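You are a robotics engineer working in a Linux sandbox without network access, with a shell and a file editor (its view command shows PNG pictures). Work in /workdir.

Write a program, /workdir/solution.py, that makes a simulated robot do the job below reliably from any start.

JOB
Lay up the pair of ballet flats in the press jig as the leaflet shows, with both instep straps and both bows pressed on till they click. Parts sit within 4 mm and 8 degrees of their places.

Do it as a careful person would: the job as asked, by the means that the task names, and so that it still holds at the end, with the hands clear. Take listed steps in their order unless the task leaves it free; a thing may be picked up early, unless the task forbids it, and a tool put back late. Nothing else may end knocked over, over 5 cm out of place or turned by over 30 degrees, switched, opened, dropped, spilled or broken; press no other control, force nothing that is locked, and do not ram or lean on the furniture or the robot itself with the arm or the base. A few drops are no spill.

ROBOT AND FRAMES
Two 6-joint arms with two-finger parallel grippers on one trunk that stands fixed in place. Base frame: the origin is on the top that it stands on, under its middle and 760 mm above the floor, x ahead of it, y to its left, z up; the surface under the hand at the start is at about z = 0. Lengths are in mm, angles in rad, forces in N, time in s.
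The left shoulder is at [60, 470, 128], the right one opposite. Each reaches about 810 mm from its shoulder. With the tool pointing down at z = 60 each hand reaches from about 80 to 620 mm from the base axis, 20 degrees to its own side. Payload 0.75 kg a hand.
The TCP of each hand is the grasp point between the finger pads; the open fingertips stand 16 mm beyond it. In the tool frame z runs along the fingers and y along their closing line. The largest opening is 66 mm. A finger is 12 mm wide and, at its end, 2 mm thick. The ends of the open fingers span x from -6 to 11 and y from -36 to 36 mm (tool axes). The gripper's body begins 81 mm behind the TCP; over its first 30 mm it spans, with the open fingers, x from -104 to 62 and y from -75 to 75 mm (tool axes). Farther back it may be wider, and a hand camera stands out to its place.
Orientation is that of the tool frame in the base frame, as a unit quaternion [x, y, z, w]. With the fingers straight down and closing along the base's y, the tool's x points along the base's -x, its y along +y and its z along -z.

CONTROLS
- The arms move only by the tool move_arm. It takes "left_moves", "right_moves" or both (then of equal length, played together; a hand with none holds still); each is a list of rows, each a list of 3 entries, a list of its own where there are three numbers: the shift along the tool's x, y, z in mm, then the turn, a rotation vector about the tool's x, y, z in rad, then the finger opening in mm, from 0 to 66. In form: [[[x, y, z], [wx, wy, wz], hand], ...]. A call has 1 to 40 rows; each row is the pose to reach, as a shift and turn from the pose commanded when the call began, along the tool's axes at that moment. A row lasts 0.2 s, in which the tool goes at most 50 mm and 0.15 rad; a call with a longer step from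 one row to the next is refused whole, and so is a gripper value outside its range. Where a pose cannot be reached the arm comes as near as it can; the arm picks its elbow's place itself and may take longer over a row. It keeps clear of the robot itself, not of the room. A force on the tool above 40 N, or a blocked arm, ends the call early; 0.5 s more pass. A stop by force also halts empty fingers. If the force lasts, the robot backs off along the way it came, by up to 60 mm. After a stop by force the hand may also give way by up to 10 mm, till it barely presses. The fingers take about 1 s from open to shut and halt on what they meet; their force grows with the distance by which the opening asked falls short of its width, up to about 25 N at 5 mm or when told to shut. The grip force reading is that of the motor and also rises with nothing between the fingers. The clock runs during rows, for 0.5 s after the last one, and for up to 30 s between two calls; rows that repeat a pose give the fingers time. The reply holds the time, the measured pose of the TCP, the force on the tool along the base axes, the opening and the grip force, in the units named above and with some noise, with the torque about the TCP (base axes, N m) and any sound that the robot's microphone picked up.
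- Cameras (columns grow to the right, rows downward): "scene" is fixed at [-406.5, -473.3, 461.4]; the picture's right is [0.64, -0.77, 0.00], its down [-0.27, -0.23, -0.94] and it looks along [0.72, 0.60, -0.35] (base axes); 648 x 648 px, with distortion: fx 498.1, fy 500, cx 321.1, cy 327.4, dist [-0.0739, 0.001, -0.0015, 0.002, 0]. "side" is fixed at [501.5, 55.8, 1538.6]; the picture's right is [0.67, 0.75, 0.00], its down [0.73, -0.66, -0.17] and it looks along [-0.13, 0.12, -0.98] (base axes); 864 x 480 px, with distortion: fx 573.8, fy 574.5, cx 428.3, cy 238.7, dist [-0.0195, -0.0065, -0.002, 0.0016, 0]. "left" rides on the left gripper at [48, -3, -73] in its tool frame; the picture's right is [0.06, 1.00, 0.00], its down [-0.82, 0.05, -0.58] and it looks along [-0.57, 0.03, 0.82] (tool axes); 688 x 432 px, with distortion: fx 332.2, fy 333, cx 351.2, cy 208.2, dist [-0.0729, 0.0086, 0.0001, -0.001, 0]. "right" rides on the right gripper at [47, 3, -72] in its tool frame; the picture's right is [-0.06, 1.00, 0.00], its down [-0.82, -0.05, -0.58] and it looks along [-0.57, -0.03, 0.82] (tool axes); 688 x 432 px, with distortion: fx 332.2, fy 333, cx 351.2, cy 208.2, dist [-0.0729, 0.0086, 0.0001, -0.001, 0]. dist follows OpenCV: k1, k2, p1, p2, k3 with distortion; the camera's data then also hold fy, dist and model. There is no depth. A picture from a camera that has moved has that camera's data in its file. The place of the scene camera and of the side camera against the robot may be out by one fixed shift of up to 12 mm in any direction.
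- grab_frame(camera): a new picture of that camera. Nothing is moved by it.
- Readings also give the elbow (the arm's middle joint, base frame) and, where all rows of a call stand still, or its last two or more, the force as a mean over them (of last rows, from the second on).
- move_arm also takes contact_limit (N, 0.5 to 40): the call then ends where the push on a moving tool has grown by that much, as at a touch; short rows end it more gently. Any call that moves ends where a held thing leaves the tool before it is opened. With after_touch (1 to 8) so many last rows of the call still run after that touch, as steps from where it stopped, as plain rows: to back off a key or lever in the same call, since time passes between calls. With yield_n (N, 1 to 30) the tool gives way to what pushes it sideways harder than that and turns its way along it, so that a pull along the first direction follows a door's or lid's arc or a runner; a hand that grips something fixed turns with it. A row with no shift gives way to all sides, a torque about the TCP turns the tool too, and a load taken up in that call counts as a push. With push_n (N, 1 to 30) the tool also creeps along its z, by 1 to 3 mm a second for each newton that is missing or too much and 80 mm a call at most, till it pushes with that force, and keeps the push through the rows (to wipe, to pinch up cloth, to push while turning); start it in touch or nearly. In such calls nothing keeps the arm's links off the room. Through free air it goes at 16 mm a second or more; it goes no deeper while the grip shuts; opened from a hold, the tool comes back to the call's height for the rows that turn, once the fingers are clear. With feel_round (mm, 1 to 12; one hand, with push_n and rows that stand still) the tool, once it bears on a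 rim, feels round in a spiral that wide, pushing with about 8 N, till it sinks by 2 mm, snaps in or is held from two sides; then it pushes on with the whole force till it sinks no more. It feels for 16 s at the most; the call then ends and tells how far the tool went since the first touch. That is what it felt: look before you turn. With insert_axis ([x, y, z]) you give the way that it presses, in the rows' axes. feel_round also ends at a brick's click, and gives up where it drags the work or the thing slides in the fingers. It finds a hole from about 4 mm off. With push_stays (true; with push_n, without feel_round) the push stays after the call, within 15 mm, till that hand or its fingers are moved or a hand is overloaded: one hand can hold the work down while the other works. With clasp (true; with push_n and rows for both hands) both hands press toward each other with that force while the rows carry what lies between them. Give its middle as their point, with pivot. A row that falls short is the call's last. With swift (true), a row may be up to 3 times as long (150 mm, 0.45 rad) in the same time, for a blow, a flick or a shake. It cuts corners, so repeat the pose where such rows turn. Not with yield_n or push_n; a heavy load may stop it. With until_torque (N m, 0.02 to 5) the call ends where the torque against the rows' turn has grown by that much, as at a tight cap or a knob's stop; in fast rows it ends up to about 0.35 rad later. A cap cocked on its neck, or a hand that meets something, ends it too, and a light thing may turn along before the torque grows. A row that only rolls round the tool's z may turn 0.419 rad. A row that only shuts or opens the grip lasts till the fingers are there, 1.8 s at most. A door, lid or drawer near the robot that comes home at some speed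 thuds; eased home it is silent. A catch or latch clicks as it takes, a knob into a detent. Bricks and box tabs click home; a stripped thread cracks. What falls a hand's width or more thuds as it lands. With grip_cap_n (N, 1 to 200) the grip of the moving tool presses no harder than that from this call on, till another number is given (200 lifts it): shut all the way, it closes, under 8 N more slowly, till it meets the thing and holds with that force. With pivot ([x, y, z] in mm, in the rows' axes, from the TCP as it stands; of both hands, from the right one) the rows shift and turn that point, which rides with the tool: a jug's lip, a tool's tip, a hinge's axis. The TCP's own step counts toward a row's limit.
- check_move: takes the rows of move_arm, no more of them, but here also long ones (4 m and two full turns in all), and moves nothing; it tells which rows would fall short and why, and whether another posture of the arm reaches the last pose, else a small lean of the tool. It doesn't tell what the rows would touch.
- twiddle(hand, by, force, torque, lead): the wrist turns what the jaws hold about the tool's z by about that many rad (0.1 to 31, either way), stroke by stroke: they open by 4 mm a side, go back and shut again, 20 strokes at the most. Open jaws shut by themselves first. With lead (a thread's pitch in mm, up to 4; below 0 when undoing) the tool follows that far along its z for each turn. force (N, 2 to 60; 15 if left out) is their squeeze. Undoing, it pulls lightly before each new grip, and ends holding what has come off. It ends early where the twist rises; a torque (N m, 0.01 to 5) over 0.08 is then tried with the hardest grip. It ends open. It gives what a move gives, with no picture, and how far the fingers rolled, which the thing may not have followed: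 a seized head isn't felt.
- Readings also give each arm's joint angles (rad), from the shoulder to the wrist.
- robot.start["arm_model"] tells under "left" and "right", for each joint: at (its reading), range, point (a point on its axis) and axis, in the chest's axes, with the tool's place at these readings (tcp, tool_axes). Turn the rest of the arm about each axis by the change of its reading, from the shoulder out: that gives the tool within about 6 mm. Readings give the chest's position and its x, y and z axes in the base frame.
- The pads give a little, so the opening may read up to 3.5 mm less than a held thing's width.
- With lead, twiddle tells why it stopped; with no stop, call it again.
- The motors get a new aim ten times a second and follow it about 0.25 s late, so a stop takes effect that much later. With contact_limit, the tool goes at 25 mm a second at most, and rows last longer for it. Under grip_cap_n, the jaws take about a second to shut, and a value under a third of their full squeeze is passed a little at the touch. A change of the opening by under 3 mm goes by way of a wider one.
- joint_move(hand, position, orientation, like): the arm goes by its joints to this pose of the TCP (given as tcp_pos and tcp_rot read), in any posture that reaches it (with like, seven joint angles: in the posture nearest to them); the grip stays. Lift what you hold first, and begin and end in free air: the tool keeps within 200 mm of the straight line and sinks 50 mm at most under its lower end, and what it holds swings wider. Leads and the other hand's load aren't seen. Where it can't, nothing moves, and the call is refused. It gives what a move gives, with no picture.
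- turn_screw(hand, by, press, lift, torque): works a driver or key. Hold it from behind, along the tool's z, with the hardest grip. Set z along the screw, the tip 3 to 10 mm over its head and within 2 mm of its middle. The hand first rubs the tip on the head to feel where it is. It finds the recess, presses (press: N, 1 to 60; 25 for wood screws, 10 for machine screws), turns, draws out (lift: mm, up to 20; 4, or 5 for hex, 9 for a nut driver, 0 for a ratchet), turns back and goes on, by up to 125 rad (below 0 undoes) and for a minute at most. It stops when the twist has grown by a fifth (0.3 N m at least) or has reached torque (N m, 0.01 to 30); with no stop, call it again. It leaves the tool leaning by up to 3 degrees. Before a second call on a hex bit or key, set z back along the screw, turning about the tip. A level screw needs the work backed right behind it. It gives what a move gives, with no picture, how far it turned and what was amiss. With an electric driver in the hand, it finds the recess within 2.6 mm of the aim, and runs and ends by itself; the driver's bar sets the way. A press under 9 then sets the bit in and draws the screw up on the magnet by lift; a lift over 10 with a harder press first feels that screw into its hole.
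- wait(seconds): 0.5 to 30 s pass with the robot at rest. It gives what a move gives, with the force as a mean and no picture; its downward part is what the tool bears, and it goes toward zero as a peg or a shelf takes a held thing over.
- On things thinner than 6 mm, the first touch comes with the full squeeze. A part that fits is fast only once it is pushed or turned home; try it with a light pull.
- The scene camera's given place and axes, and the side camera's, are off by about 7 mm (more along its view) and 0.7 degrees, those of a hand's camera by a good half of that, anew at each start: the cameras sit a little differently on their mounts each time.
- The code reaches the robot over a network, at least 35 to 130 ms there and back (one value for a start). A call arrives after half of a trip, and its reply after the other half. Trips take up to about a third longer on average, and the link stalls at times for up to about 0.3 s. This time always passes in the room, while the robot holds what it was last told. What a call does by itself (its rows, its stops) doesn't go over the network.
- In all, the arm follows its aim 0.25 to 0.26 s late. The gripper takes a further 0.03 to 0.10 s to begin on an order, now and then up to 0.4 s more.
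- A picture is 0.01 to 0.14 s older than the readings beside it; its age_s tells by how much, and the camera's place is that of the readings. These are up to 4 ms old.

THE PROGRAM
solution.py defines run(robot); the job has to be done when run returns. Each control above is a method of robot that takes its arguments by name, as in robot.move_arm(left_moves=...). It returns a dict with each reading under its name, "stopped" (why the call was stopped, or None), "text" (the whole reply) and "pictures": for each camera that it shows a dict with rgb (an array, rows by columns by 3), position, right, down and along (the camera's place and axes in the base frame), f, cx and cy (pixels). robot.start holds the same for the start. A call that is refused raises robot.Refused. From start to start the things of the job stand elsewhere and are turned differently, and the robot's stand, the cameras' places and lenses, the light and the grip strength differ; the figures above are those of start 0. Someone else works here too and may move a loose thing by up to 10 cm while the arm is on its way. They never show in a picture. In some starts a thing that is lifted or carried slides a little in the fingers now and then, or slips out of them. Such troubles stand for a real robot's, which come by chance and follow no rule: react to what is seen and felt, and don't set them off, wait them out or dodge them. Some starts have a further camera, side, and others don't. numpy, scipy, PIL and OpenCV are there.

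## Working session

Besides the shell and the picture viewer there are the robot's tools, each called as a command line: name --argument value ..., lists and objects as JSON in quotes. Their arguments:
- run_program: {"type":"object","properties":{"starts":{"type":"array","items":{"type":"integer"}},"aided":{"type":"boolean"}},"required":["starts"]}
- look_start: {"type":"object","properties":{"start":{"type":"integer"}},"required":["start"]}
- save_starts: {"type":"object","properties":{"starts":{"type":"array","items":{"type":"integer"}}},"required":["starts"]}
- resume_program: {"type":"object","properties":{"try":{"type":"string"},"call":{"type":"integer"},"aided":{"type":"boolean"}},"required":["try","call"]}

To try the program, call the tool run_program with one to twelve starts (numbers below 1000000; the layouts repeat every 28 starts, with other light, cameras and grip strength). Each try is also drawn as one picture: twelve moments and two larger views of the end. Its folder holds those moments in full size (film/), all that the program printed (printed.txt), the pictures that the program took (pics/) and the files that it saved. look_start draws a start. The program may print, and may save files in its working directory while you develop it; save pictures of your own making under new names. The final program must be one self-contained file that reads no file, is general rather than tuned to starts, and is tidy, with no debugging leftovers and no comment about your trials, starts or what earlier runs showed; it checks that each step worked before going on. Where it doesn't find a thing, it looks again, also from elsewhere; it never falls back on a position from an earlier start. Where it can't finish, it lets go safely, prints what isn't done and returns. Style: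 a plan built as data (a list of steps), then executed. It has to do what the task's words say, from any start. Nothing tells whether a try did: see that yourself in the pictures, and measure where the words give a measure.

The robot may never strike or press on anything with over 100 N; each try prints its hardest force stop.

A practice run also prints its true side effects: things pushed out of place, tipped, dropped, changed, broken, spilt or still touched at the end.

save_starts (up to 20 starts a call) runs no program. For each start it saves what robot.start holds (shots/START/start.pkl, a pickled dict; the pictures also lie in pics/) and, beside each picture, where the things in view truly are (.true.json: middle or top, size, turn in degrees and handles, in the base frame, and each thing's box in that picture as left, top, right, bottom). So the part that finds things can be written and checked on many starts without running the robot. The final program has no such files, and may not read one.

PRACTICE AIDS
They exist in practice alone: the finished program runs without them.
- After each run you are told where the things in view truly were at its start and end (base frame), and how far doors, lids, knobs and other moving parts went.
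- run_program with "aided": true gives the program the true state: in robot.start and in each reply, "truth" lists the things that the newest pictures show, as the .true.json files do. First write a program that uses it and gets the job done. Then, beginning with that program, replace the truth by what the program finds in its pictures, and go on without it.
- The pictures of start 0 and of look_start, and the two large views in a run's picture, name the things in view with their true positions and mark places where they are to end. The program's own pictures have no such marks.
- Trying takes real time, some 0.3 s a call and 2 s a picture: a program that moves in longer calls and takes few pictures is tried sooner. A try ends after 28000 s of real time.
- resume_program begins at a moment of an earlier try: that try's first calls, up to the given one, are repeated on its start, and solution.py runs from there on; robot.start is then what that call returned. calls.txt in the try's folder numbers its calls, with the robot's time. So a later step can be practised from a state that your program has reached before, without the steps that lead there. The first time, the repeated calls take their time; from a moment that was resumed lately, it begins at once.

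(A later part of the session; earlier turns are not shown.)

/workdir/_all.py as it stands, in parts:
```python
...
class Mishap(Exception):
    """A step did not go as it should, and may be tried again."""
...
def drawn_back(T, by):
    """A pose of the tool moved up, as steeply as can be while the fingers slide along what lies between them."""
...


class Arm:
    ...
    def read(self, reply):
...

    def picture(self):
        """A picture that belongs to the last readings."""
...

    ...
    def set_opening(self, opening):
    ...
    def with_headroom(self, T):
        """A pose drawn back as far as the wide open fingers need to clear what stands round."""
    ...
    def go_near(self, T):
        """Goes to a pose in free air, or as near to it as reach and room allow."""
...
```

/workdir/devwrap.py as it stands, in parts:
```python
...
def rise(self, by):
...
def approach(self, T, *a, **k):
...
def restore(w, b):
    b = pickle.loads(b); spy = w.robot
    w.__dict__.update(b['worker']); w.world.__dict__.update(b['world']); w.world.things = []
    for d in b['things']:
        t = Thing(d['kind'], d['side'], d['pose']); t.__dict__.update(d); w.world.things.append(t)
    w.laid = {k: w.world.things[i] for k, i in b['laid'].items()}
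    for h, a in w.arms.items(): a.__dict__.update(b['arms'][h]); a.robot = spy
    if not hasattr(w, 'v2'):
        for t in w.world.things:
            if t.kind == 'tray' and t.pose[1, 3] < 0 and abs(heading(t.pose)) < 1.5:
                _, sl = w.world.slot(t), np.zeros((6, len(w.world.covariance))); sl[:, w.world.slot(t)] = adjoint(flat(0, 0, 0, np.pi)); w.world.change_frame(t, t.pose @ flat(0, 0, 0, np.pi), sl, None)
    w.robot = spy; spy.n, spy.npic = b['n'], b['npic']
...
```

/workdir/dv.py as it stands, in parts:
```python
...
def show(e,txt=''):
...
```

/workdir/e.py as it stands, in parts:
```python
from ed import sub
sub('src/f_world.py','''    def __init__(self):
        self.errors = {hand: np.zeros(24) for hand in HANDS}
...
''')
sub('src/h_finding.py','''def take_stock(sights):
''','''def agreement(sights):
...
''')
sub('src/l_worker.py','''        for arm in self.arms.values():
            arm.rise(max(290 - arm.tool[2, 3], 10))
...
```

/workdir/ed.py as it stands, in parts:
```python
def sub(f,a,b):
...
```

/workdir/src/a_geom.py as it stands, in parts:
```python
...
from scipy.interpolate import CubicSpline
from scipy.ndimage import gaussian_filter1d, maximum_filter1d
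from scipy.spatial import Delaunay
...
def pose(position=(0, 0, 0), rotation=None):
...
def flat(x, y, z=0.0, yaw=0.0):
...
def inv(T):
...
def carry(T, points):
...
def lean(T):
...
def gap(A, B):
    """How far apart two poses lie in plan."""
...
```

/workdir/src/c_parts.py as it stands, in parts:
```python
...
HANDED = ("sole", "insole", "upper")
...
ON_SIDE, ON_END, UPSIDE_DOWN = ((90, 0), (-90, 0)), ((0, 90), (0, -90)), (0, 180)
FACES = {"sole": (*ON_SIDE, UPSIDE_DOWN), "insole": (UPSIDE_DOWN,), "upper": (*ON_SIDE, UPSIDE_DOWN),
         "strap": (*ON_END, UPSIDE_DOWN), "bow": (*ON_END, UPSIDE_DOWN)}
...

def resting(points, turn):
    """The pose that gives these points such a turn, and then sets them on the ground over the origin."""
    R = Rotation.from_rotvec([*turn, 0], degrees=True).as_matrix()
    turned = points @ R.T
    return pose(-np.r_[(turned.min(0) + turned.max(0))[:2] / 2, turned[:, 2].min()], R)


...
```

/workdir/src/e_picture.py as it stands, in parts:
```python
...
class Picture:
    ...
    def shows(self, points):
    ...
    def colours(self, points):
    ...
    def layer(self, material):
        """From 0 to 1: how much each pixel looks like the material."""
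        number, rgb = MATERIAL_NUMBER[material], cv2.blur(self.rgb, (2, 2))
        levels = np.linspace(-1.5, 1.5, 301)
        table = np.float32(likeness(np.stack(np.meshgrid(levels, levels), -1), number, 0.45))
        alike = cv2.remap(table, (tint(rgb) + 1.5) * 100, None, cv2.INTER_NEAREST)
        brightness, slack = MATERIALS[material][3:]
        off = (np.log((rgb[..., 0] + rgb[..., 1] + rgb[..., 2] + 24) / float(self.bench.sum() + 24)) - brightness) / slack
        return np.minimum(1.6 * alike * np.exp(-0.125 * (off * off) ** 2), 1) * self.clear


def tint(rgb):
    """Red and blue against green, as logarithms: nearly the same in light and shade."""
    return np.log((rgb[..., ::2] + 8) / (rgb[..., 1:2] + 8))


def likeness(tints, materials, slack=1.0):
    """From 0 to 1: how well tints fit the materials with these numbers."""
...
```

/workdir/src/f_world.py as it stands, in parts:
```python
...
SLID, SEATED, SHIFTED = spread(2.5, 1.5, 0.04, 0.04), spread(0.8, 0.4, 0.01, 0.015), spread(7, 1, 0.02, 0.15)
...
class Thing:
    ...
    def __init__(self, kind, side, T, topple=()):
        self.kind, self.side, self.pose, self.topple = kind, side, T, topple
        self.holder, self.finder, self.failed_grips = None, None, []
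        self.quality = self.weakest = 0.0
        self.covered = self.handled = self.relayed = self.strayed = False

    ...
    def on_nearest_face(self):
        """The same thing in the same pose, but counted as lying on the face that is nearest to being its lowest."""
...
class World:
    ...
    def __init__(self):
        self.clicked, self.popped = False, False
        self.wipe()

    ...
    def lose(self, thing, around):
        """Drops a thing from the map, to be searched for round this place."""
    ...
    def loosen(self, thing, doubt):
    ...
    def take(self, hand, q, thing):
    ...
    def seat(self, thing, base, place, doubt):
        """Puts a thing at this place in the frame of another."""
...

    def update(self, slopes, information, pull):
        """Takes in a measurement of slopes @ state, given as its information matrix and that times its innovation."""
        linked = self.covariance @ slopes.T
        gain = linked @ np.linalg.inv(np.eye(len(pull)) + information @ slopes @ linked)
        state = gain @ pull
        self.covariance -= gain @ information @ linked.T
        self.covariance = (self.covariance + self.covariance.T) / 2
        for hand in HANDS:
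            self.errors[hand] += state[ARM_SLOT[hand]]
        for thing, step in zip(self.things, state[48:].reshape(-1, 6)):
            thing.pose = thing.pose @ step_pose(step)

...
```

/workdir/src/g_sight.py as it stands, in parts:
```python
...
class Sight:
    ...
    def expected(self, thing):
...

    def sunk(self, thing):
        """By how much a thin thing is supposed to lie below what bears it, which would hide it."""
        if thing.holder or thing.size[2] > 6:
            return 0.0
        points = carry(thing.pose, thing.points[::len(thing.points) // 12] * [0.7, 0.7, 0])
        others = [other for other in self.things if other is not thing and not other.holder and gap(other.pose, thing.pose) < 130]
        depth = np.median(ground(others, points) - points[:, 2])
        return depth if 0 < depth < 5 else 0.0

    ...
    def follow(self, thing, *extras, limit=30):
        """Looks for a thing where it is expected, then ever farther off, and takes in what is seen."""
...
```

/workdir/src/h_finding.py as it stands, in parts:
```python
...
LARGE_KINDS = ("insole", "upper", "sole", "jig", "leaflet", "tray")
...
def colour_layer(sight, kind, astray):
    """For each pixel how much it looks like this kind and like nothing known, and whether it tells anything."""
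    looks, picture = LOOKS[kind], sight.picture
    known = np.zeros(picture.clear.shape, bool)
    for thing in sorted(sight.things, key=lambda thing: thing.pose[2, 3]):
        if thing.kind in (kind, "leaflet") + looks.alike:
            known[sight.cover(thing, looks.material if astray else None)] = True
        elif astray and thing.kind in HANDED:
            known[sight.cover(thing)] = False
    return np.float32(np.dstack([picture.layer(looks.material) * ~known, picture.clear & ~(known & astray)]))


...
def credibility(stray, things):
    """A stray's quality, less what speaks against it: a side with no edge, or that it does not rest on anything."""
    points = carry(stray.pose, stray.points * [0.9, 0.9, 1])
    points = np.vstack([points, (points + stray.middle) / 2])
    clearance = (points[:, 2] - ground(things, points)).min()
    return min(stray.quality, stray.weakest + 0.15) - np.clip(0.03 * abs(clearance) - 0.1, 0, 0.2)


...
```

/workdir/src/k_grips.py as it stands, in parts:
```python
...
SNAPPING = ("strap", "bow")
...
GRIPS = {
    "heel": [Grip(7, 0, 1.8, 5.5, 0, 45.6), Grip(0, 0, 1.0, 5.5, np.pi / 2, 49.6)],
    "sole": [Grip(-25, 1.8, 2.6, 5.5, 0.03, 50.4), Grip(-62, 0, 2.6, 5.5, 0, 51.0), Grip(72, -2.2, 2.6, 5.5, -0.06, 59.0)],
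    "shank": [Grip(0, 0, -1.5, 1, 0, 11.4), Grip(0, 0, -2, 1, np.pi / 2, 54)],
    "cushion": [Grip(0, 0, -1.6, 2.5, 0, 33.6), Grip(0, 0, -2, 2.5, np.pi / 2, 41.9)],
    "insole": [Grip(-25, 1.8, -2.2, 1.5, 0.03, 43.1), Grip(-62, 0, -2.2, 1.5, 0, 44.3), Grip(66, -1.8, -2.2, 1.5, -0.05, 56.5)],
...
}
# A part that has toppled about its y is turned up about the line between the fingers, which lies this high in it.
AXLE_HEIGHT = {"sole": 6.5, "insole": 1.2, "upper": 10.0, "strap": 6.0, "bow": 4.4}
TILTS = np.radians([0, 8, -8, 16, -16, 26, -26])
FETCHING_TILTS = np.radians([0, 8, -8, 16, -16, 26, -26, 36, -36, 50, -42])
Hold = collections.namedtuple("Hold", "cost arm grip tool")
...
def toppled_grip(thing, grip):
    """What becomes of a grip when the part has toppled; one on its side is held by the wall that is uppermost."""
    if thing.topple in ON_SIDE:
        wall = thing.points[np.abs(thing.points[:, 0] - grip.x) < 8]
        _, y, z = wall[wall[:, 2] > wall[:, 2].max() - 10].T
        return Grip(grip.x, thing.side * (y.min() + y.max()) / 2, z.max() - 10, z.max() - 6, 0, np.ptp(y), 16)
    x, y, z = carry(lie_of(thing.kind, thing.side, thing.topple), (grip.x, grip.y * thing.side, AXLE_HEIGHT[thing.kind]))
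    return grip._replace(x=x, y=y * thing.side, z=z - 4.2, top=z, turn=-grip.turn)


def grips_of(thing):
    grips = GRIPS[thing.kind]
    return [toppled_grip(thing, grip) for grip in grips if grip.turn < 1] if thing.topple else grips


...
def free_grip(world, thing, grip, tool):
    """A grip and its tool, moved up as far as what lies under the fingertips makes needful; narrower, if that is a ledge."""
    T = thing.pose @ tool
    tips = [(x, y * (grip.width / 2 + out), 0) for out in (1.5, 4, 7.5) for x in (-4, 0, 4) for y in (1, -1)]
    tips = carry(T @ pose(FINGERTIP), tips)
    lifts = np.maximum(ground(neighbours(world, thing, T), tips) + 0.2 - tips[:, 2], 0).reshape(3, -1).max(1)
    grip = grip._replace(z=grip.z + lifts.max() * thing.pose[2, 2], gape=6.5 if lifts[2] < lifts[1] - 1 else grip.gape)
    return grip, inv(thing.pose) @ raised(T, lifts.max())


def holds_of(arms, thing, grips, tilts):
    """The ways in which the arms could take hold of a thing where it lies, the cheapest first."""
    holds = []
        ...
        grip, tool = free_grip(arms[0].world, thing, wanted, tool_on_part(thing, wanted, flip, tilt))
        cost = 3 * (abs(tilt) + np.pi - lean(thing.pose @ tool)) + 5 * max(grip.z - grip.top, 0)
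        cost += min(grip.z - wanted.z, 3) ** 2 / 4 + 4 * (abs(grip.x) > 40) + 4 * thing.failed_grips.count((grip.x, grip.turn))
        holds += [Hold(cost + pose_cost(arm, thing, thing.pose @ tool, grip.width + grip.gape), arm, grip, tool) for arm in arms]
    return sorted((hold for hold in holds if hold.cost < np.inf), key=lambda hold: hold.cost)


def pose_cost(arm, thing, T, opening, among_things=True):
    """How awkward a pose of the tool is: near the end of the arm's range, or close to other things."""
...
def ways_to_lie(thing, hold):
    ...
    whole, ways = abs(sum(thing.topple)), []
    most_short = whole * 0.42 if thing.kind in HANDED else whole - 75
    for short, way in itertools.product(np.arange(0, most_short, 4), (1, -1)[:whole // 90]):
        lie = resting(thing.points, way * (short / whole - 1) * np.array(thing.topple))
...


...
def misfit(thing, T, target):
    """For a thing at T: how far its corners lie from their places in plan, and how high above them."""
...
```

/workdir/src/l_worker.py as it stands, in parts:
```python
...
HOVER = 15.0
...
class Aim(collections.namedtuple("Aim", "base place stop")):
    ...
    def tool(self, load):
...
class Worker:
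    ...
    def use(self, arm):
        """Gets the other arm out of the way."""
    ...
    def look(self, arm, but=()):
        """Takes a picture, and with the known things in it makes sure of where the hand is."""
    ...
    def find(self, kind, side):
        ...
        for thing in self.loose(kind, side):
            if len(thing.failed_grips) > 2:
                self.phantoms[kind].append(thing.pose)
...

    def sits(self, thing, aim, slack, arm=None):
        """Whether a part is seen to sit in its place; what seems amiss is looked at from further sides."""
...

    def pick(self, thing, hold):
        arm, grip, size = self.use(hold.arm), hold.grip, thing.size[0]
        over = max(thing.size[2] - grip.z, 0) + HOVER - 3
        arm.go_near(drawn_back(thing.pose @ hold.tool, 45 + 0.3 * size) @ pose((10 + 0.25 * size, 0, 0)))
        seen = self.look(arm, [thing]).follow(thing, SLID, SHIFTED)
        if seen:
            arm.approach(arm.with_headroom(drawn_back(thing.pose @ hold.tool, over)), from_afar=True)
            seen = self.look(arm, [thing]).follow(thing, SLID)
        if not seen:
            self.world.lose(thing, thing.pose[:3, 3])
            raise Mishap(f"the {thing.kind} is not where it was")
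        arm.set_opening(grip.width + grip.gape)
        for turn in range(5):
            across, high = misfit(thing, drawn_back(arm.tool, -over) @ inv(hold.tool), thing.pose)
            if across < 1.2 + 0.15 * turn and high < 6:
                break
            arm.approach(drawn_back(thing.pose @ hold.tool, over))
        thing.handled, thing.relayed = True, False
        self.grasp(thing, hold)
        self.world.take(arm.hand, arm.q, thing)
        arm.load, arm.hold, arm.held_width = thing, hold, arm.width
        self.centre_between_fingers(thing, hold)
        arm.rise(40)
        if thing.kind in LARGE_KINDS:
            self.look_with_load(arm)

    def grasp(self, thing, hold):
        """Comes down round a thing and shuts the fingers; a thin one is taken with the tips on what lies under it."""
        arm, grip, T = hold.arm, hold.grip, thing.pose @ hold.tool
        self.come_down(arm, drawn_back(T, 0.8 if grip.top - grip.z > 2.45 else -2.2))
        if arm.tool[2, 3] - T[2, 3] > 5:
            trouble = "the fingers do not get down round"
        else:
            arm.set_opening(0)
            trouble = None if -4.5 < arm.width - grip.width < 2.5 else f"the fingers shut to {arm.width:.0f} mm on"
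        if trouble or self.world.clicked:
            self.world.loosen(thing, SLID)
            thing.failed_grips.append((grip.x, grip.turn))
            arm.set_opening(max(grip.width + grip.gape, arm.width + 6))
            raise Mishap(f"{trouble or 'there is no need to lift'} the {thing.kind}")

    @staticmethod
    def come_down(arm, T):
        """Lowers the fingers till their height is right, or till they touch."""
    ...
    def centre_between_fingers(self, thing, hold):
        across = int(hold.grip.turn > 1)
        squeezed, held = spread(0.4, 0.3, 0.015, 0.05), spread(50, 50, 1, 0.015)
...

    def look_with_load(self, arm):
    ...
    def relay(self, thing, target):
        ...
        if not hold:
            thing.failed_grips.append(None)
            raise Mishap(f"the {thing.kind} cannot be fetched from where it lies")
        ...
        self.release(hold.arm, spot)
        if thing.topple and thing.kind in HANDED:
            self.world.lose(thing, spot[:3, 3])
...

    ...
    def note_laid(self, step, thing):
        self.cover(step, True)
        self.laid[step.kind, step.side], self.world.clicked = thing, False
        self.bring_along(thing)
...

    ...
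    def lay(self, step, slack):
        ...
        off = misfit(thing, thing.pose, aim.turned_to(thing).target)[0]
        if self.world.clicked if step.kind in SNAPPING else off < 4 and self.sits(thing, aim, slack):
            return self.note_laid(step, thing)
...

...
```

```bash
cd /workdir && mv parts_t.py old/ && cat > e1.py <<'EOF'
from ed import sub
sub('src/a_geom.py','import gaussian_filter1d, maximum_filter1d','import gaussian_filter, gaussian_filter1d, maximum_filter1d')
f='src/c_parts.py'
s=open(f).read();a=s.index('FACES = {');b=s.index('\n\ndef resting')
s=s[:a]+'''FACES = {"heel": (*ON_SIDE, *ON_END, UPSIDE_DOWN), "sole": (*ON_SIDE, UPSIDE_DOWN), "shank": (UPSIDE_DOWN,),
         "cushion": (*ON_SIDE, *ON_END), "insole": (UPSIDE_DOWN,), "gel": (*ON_SIDE, *ON_END), "upper": (*ON_SIDE, UPSIDE_DOWN),
         "strap": (*ON_END, UPSIDE_DOWN), "bow": (*ON_END, UPSIDE_DOWN)}
SOUGHT = {kind: ((33, 0), (-33, 0), (62, 0), (-62, 0), *FACES[kind]) for kind in HANDED}
SOUGHT.update(heel=((45, 0), (-45, 0), (0, 45), (0, -45), ON_SIDE[0], *ON_END), shank=((35, 0), (0, 35)),
              strap=((42, 0), (0, 45), ON_END[0], UPSIDE_DOWN), bow=((35, 0), ON_END[0]))
SOUGHT.update(dict.fromkeys(("cushion", "gel"), ((45, 0), (0, 45), ON_SIDE[0], ON_END[0])))
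# Half the length and breadth of the patch in which a part's top has pins or a rib, while its underside is plain.
RELIEF = {"heel": (15, 6), "shank": (23, 2.5)}
'''+s[b:]
open(f,'w').write(s)

f='src/e_picture.py'
sub(f,'''* self.clear


def tint''','''* self.clear

    def oddness(self):
        """From 0 to 1: how much each pixel stands out from what lies round it."""
        rgb = np.uint8(np.clip(cv2.blur(self.rgb, (2, 2)) + 8, 0, 255))
        return np.minimum(np.abs(np.log(np.float32(rgb) / cv2.medianBlur(rgb, 61))).max(2) / 0.22, 1)


def tint''')

f='src/f_world.py'
sub(f,'self.holder, self.finder, self.failed_grips = None, None, []','self.holder, self.finder, self.failures = None, None, 0')
sub(f,'self.clicked, self.popped = False, False','self.clicked, self.popped, self.failed_holds = False, False, []')
sub(f,'''    def update(self, slopes''','''    def turn_over(self, thing):
        """Takes a thing as lying upside down within the same outline."""
        self.seat(thing, thing, flat(0, 0, 0, np.pi), SEATED)
        thing.topple = UPSIDE_DOWN

    def update(self, slopes''')

f='src/g_sight.py'
sub(f,'''    def sunk(self''','''    def shows_underside(self, thing):
        """Whether a part that is taken to be upright is plain where its pins or its rib should show."""
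        if thing.kind not in RELIEF or thing.topple:
            return False
        grid = np.meshgrid(*[np.arange(-half, half + 0.1, 0.5) for half in RELIEF[thing.kind]], thing.size[2])
        points = carry(self.expected(thing), np.dstack(grid))
        shade = np.log(self.picture.colours(points).sum(2) + 24)
        contrast = np.percentile(np.abs(gaussian_filter(shade, 1) - gaussian_filter(shade, 3)), 99)
        return contrast < 0.06 and self.picture.shows(points).all()

    def sunk(self''')

f='src/h_finding.py'
sub(f,'''    return np.float32(np.dstack([picture.layer(looks.material) * ~known, picture''','''    alike = picture.layer(looks.material) * (picture.oddness() if astray and looks.material == "steel" else 1)
    return np.float32(np.dstack([alike * ~known, picture''')
sub(f,'''speaks against it: a side with no edge, or that it does not rest on anything."""''','''speaks against it: a side with no edge, nothing to rest on, or a steep lean."""''')
sub(f,'''    return min(stray.quality, stray.weakest + 0.15) - np.clip(0.03 * abs(clearance) - 0.1, 0, 0.2)''','''    steep = lean(stray.on_nearest_face().pose) > 0.95
    return min(stray.quality, stray.weakest + 0.15) - np.clip(0.03 * abs(clearance) - 0.1, 0, 0.2) - 0.25 * steep''')

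f='src/k_grips.py'
sub(f,'''# A part that has toppled about its y is turned up about the line between the fingers, which lies this high in it.
AXLE_HEIGHT = {"sole": 6.5, "insole": 1.2, "upper": 10.0, "strap": 6.0, "bow": 4.4}
''','''# A toppled part is turned up about the line between the fingers, which lies this high in it. It may be let go so many
# degrees short of upright, if it lay on an edge or upside down; a strap or a bow then only gets from its back to its edge.
Righting = collections.namedtuple("Righting", "axle short_from_edge short_from_back", defaults=(70, 80))
RIGHTING = {"heel": Righting(3.7), "sole": Righting(6.5, 38, 76), "shank": Righting(0.6), "cushion": Righting(1.9),
            "insole": Righting(1.2), "gel": Righting(2.8), "upper": Righting(10, 38, 76), "strap": Righting(6, 15, 105),
            "bow": Righting(4.4, 15, 105)}
''')
sub(f,'''one on its side is held by the wall that is uppermost."""
    if thing.topple in ON_SIDE:''','''a long one on its side is held by its upper wall."""
    if thing.topple in ON_SIDE and thing.kind in HANDED:''')
sub(f,'AXLE_HEIGHT[thing.kind]','RIGHTING[thing.kind].axle')
sub(f,'''    grips = GRIPS[thing.kind]
    return [toppled_grip(thing, grip) for grip in grips if grip.turn < 1] if thing.topple else grips''','''    grips, lengthwise = GRIPS[thing.kind], thing.topple in ON_SIDE and thing.kind not in HANDED
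    return [toppled_grip(thing, grip) for grip in grips if (grip.turn > 1) == lengthwise] if thing.topple else grips''')
sub(f,'''        cost = 3 * (abs(tilt) + np.pi - lean(thing.pose @ tool)) + 5 * max(grip.z - grip.top, 0)
        cost += min(grip.z - wanted.z, 3) ** 2 / 4 + 4 * (abs(grip.x) > 40) + 4 * thing.failed_grips.count((grip.x, grip.turn))
        holds += [Hold(cost + pose_cost(arm, thing, thing.pose @ tool, grip.width + grip.gape), arm, grip, tool) for arm in arms]
''','''        T = thing.pose @ tool
        cost = 3 * (abs(tilt) + np.pi - lean(T)) + 12 * T[2, 1] ** 2 + 5 * max(grip.z - grip.top, 0)
        cost += min(grip.z - wanted.z, 3) ** 2 / 4 + 4 * (abs(grip.x) > 40)
        holds += [Hold(cost + distrust(arm, T) + pose_cost(arm, thing, T, grip.width + grip.gape), arm, grip, tool) for arm in arms]
''')
sub(f,'''def holds_of(''','''def distrust(arm, T):
    """The cost of a hold for being like those that have failed: along the same line, or even from the same side."""
    turns = [(hand, inv(failed) @ T) for hand, failed in arm.world.failed_holds if gap(failed, T) < 22]
    return sum(3 + 3 * (hand == arm.hand and turn[0, 0] > 0.9) for hand, turn in turns if abs(turn[1, 1]) > 0.8)


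def holds_of(''')
sub(f,'''    most_short = whole * 0.42 if thing.kind in HANDED else whole - 75
    for short, way in itertools.product(np.arange(0, most_short, 4), (1, -1)[:whole // 90]):''','''    for short, way in itertools.product(np.arange(0, RIGHTING[thing.kind][whole // 90], 4), (1, -1)[:whole // 90]):''')

f='src/l_worker.py'
sub(f,'if len(thing.failed_grips) > 2:','if thing.failures > 2:')
s=open(f).read();a=s.index('    def pick(self');b=s.index('    @staticmethod\n    def come_down')
s=s[:a]+'''    def pick(self, thing, hold):
        arm = self.use(hold.arm)
        try:
            self.reach_for(thing, hold)
            self.grasp(thing, hold)
        except Mishap:
            self.world.failed_holds.append((arm.hand, thing.pose @ hold.tool))
            thing.failures += 1
            raise
        self.world.take(arm.hand, arm.q, thing)
        arm.load, arm.hold, arm.held_width = thing, hold, arm.width
        self.centre_between_fingers(thing, hold)
        arm.rise(40)
        if thing.kind in LARGE_KINDS:
            self.look_with_load(arm)

    def reach_for(self, thing, hold):
        """Makes sure of a thing's place from ever nearer, and brings the open fingers exactly above their hold."""
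        arm, grip, size = hold.arm, hold.grip, thing.size[0]
        over = max(thing.size[2] - grip.z, 0) + HOVER - 3
        arm.go_near(drawn_back(thing.pose @ hold.tool, 45 + 0.3 * size) @ pose((10 + 0.25 * size, 0, 0)))
        self.make_out(arm, thing, SLID, SHIFTED)
        arm.approach(arm.with_headroom(drawn_back(thing.pose @ hold.tool, over)), from_afar=True)
        self.make_out(arm, thing, SLID)
        arm.set_opening(grip.width + grip.gape)
        for turn in range(5):
            across, high = misfit(thing, drawn_back(arm.tool, -over) @ inv(hold.tool), thing.pose)
            if across < 1.2 + 0.15 * turn and high < 6:
                break
            arm.approach(drawn_back(thing.pose @ hold.tool, over))

    def make_out(self, arm, thing, *extras):
        sight = self.look(arm, [thing])
        if not sight.follow(thing, *extras):
            self.world.lose(thing, thing.pose[:3, 3])
            raise Mishap(f"the {thing.kind} is not where it was")
        if thing.strayed and sight.shows_underside(thing):
            self.world.turn_over(thing)
            raise Mishap(f"the {thing.kind} lies upside down")

    def grasp(self, thing, hold):
        """Comes down round a thing and shuts the fingers; a thin one is taken with the tips on what lies under it."""
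        arm, grip, T = hold.arm, hold.grip, thing.pose @ hold.tool
        thing.handled, thing.relayed = True, False
        self.come_down(arm, drawn_back(T, 0.8 if grip.top - grip.z > 2.45 else -2.2))
        if arm.tool[2, 3] - T[2, 3] > 5:
            trouble = "the fingers do not get down round"
        else:
            arm.set_opening(0)
            trouble = None if -4.5 < arm.width - grip.width < 2.5 else f"the fingers shut to {arm.width:.0f} mm on"
        if trouble or self.world.clicked:
            self.world.loosen(thing, SLID)
            arm.set_opening(max(grip.width + grip.gape, arm.width + 6))
            raise Mishap(f"{trouble or 'there is no need to lift'} the {thing.kind}")

'''+s[b:]
open(f,'w').write(s)
sub(f,'across = int(hold.grip.turn > 1)','across = int(abs(hold.grip.turn) > 1)')
sub(f,'thing.failed_grips.append(None)','thing.failures += 1')
sub(f,'if thing.topple and thing.kind in HANDED:','if thing.topple and thing.kind not in SNAPPING:')
sub(f,'''        self.laid[step.kind, step.side], self.world.clicked = thing, False''','''        self.laid[step.kind, step.side], self.world.clicked, self.world.failed_holds = thing, False, []''')
sub(f,'else off < 4 and self.sits(thing, aim, slack):','else off < 4 and not thing.topple and self.sits(thing, aim, slack):')
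EOF
python3 e1.py && sed -i "s/t = Thing(d\['kind'\], d\['side'\], d\['pose'\]); t.__dict__.update(d)/t = Thing(d['kind'], d['side'], d['pose']); t.__dict__.update(d)/" devwrap.py && grep -n "def carry" -A3 src/a_geom.py; grep -n "def gap" -A3 src/a_geom.py; python3 t44.py strap; python3 t44.py cushion >/dev/null; python3 t44.py bow > /dev/null; python3 t44.py heel >/dev/null; python3 t44.py gel > /dev/null
```

```text
43:def carry(T, points):
44-    return np.asarray(points, float) @ T[:3, :3].T + T[:3, 3]
45-
46-
74:def gap(A, B):
75-    """How far apart two poses lie in plan."""
76-    return np.linalg.norm(A[:2, 3] - B[:2, 3])
77-
023_start65 ('strap', -1) [306. 153.  62.] 0 4 1
023_start73 ('strap', 1) [270. 564.  15.] 0 4 1
025_start84 ('strap', -1) [308. 252.  62.] 0 4 1
025_start85 ('strap', 1) [410. 594.   6.] 90 5 2
025_start88 ('strap', 1) [308.  54.  63.] 0 4 1
025_start92 ('strap', 1) [534. 453.  15.] 0 4 1
025_start92 ('strap', -1) [307. 153.  62.] 0 4 1
027_start86 ('strap', 1) [255. 611.  35.] 0 19 16
027_start87 ('strap', -1) [307. 253.  62.] 0 4 1
027_start93 ('strap', -1) [307. 153.  62.] 0 4 1
027_start95 ('strap', 1) [528. 373.  15.] 0 4 1
027_start96 ('strap', -1) [306.  53.  62.] 0 4 1
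027_start97 ('strap', -1) [307. 153.  62.] 0 4 1
028_start100 ('strap', -1) [257.  54.  62.] 0 4 1
030_start108 ('strap', 1) [323. 133.  40.] 42 40 31
030_start108 ('strap', -1) [322. 132.  40.] 42 40 31
030_start115 ('strap', 1) [308. 253.  62.] 0 4 1
030_start115 ('strap', -1) [308. 253.  62.] 0 4 1
030_start116 ('strap', 1) [515. 443.   6.] 90 4 1
030_start116 ('strap', -1) [308.  55.  62.] 0 37 37
030_start117 ('strap', 1) [308. 253.  62.] 0 4 1
```

```bash
cd /workdir; ls; wc -l src/*; cmp solution.py old/final_031.py && echo same; cat bb.sh; cat t45.py; ls ev_*
```

```text
_all.py
a.txt
a1.txt
a2.txt
an1.py
an2.py
b0.txt
b1.txt
ba
ba.py
ba_out.pkl
bb.sh
bench.py
bv.py
cal.py
cal2.py
cal27.pkl
cal3.py
collect.py
devlib.py
devwrap.py
dv.py
e.py
e1.py
ed.py
ev_bow.pkl
ev_cushion.pkl
ev_gel.pkl
ev_heel.pkl
ev_shank.pkl
ev_strap.pkl
exp1.py
exp2.py
exp_common.py
f1.py
f2.py
fing.py
fit1.pkl
fit2.pkl
fitdev.py
kin0.py
lagd.py
lg.sh
lib.py
log.txt
mB.py
mC.py
mk.py
moves.pkl
old
ortho.py
ov.py
p.prof
pA.py
pB.py
parts_new.py
pics
plot.py
pm.py
pr.py
rA.txt
rAA.txt
rC.txt
raw.py
rect.py
ref.npz
rp.py
runs
sheet.py
shots
sm.py
solution.py
src
start0
stats.pkl
sv.py
t.py
t1.py
t10.py
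t11.py
t12.py
t13.py
t14.py
t15.py
t16.py
t17.py
t18.py
t19.py
t2.py
t20.py
t21.py
t22.py
t23.py
t24.py
t25.py
t26.py
t27.py
t28.py
t29.py
t3.py
t30.py
t31.py
t32.py
t33.py
t34.py
t35.py
t36.py
t37.py
t4.py
t40.py
t41.py
t42.py
t43.py
t44.py
t45.py
t5.py
t6.py
t7.py
t8.py
t9.py
tops.pkl
tr.py
up.py
v
x1.py
x2.py
x3.py
    84 src/a_geom.py
    29 src/b_colours.py
    96 src/c_mesh.py
   156 src/c_parts.py
    63 src/d_kinematics.py
   284 src/e_picture.py
   198 src/f_world.py
   141 src/g_sight.py
   301 src/h_finding.py
    96 src/i_room.py
   225 src/j_arm.py
   185 src/k_grips.py
   478 src/l_worker.py
    34 src/z_plan.py
  2370 total
same
k=$1; shift
(python3 t45.py $k 0/2 "$@" > b0.txt &  python3 t45.py $k 1/2 "$@" > b1.txt; wait; sort b0.txt b1.txt)
# benchmark of single views: python3 t45.py kind part/parts [patch file]
from t36 import *
import rp
kind=sys.argv[1];part,parts=map(int,sys.argv[2].split('/'))
for f in sys.argv[3:]: exec(open(f).read(),rp.__dict__)
strays=rp._strays if not hasattr(rp,'patched_strays') else rp.patched_strays
E=[e for e in pickle.load(open(f'ev_{kind}.pkl','rb')) if not(kind=='shank' and e['true'][2]==17)]
for e in E[part::parts]:
    pics=[n for n,t in e['pics'] if t.startswith('search')][:6]
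    w,C=state(e['run'],e['step'])
    for t in w.world.things: t.__dict__.setdefault('strayed',False)
    K=w.known(kind)
    if K: w.world.forget(max(K,key=lambda t:(t.side==e['step'][1] if kind in HANDED else 0,t.pose[1,3]*e['step'][1])))
    S=sights_of(w,C,pics);row=[]
    for n in pics:
        s=S[n];s.follow_all()
        shown=s.picture.shows(carry(inv(s.camera),e['true']+np.array([[0,0,0],[15,0,0],[-15,0,0],[0,15,0],[0,-15,0]]))).mean()
        t0=time.process_time();f=strays([s],kind,e['step'][1] if kind in HANDED else 1,w.in_the_open);dt=time.process_time()-t0
        thr=0.68*0.95*LOOKS[kind].quality
        real=[i for i,t in enumerate(f) if np.linalg.norm(t.middle[:2]-e['true'][:2])<20]
        ph=[]
        for i,t in enumerate(f):
            if i not in real and t.quality>thr and all(gap(t.pose,o.pose)>15 for o in ph): ph.append(t)
        rq=f[real[0]].quality if real else 0
        row.append(('%.2f'%rq if shown>.7 else ' -- ')+'/%d/%d'%(sum(t.quality>rq for t in ph),len(ph)))
    print(e['run'][:3],e['run'][9:].rjust(3),e['true'],e['tilt'],*row,'%.1fs'%dt,flush=True)
ev_bow.pkl
ev_cushion.pkl
ev_gel.pkl
ev_heel.pkl
ev_shank.pkl
ev_strap.pkl
```

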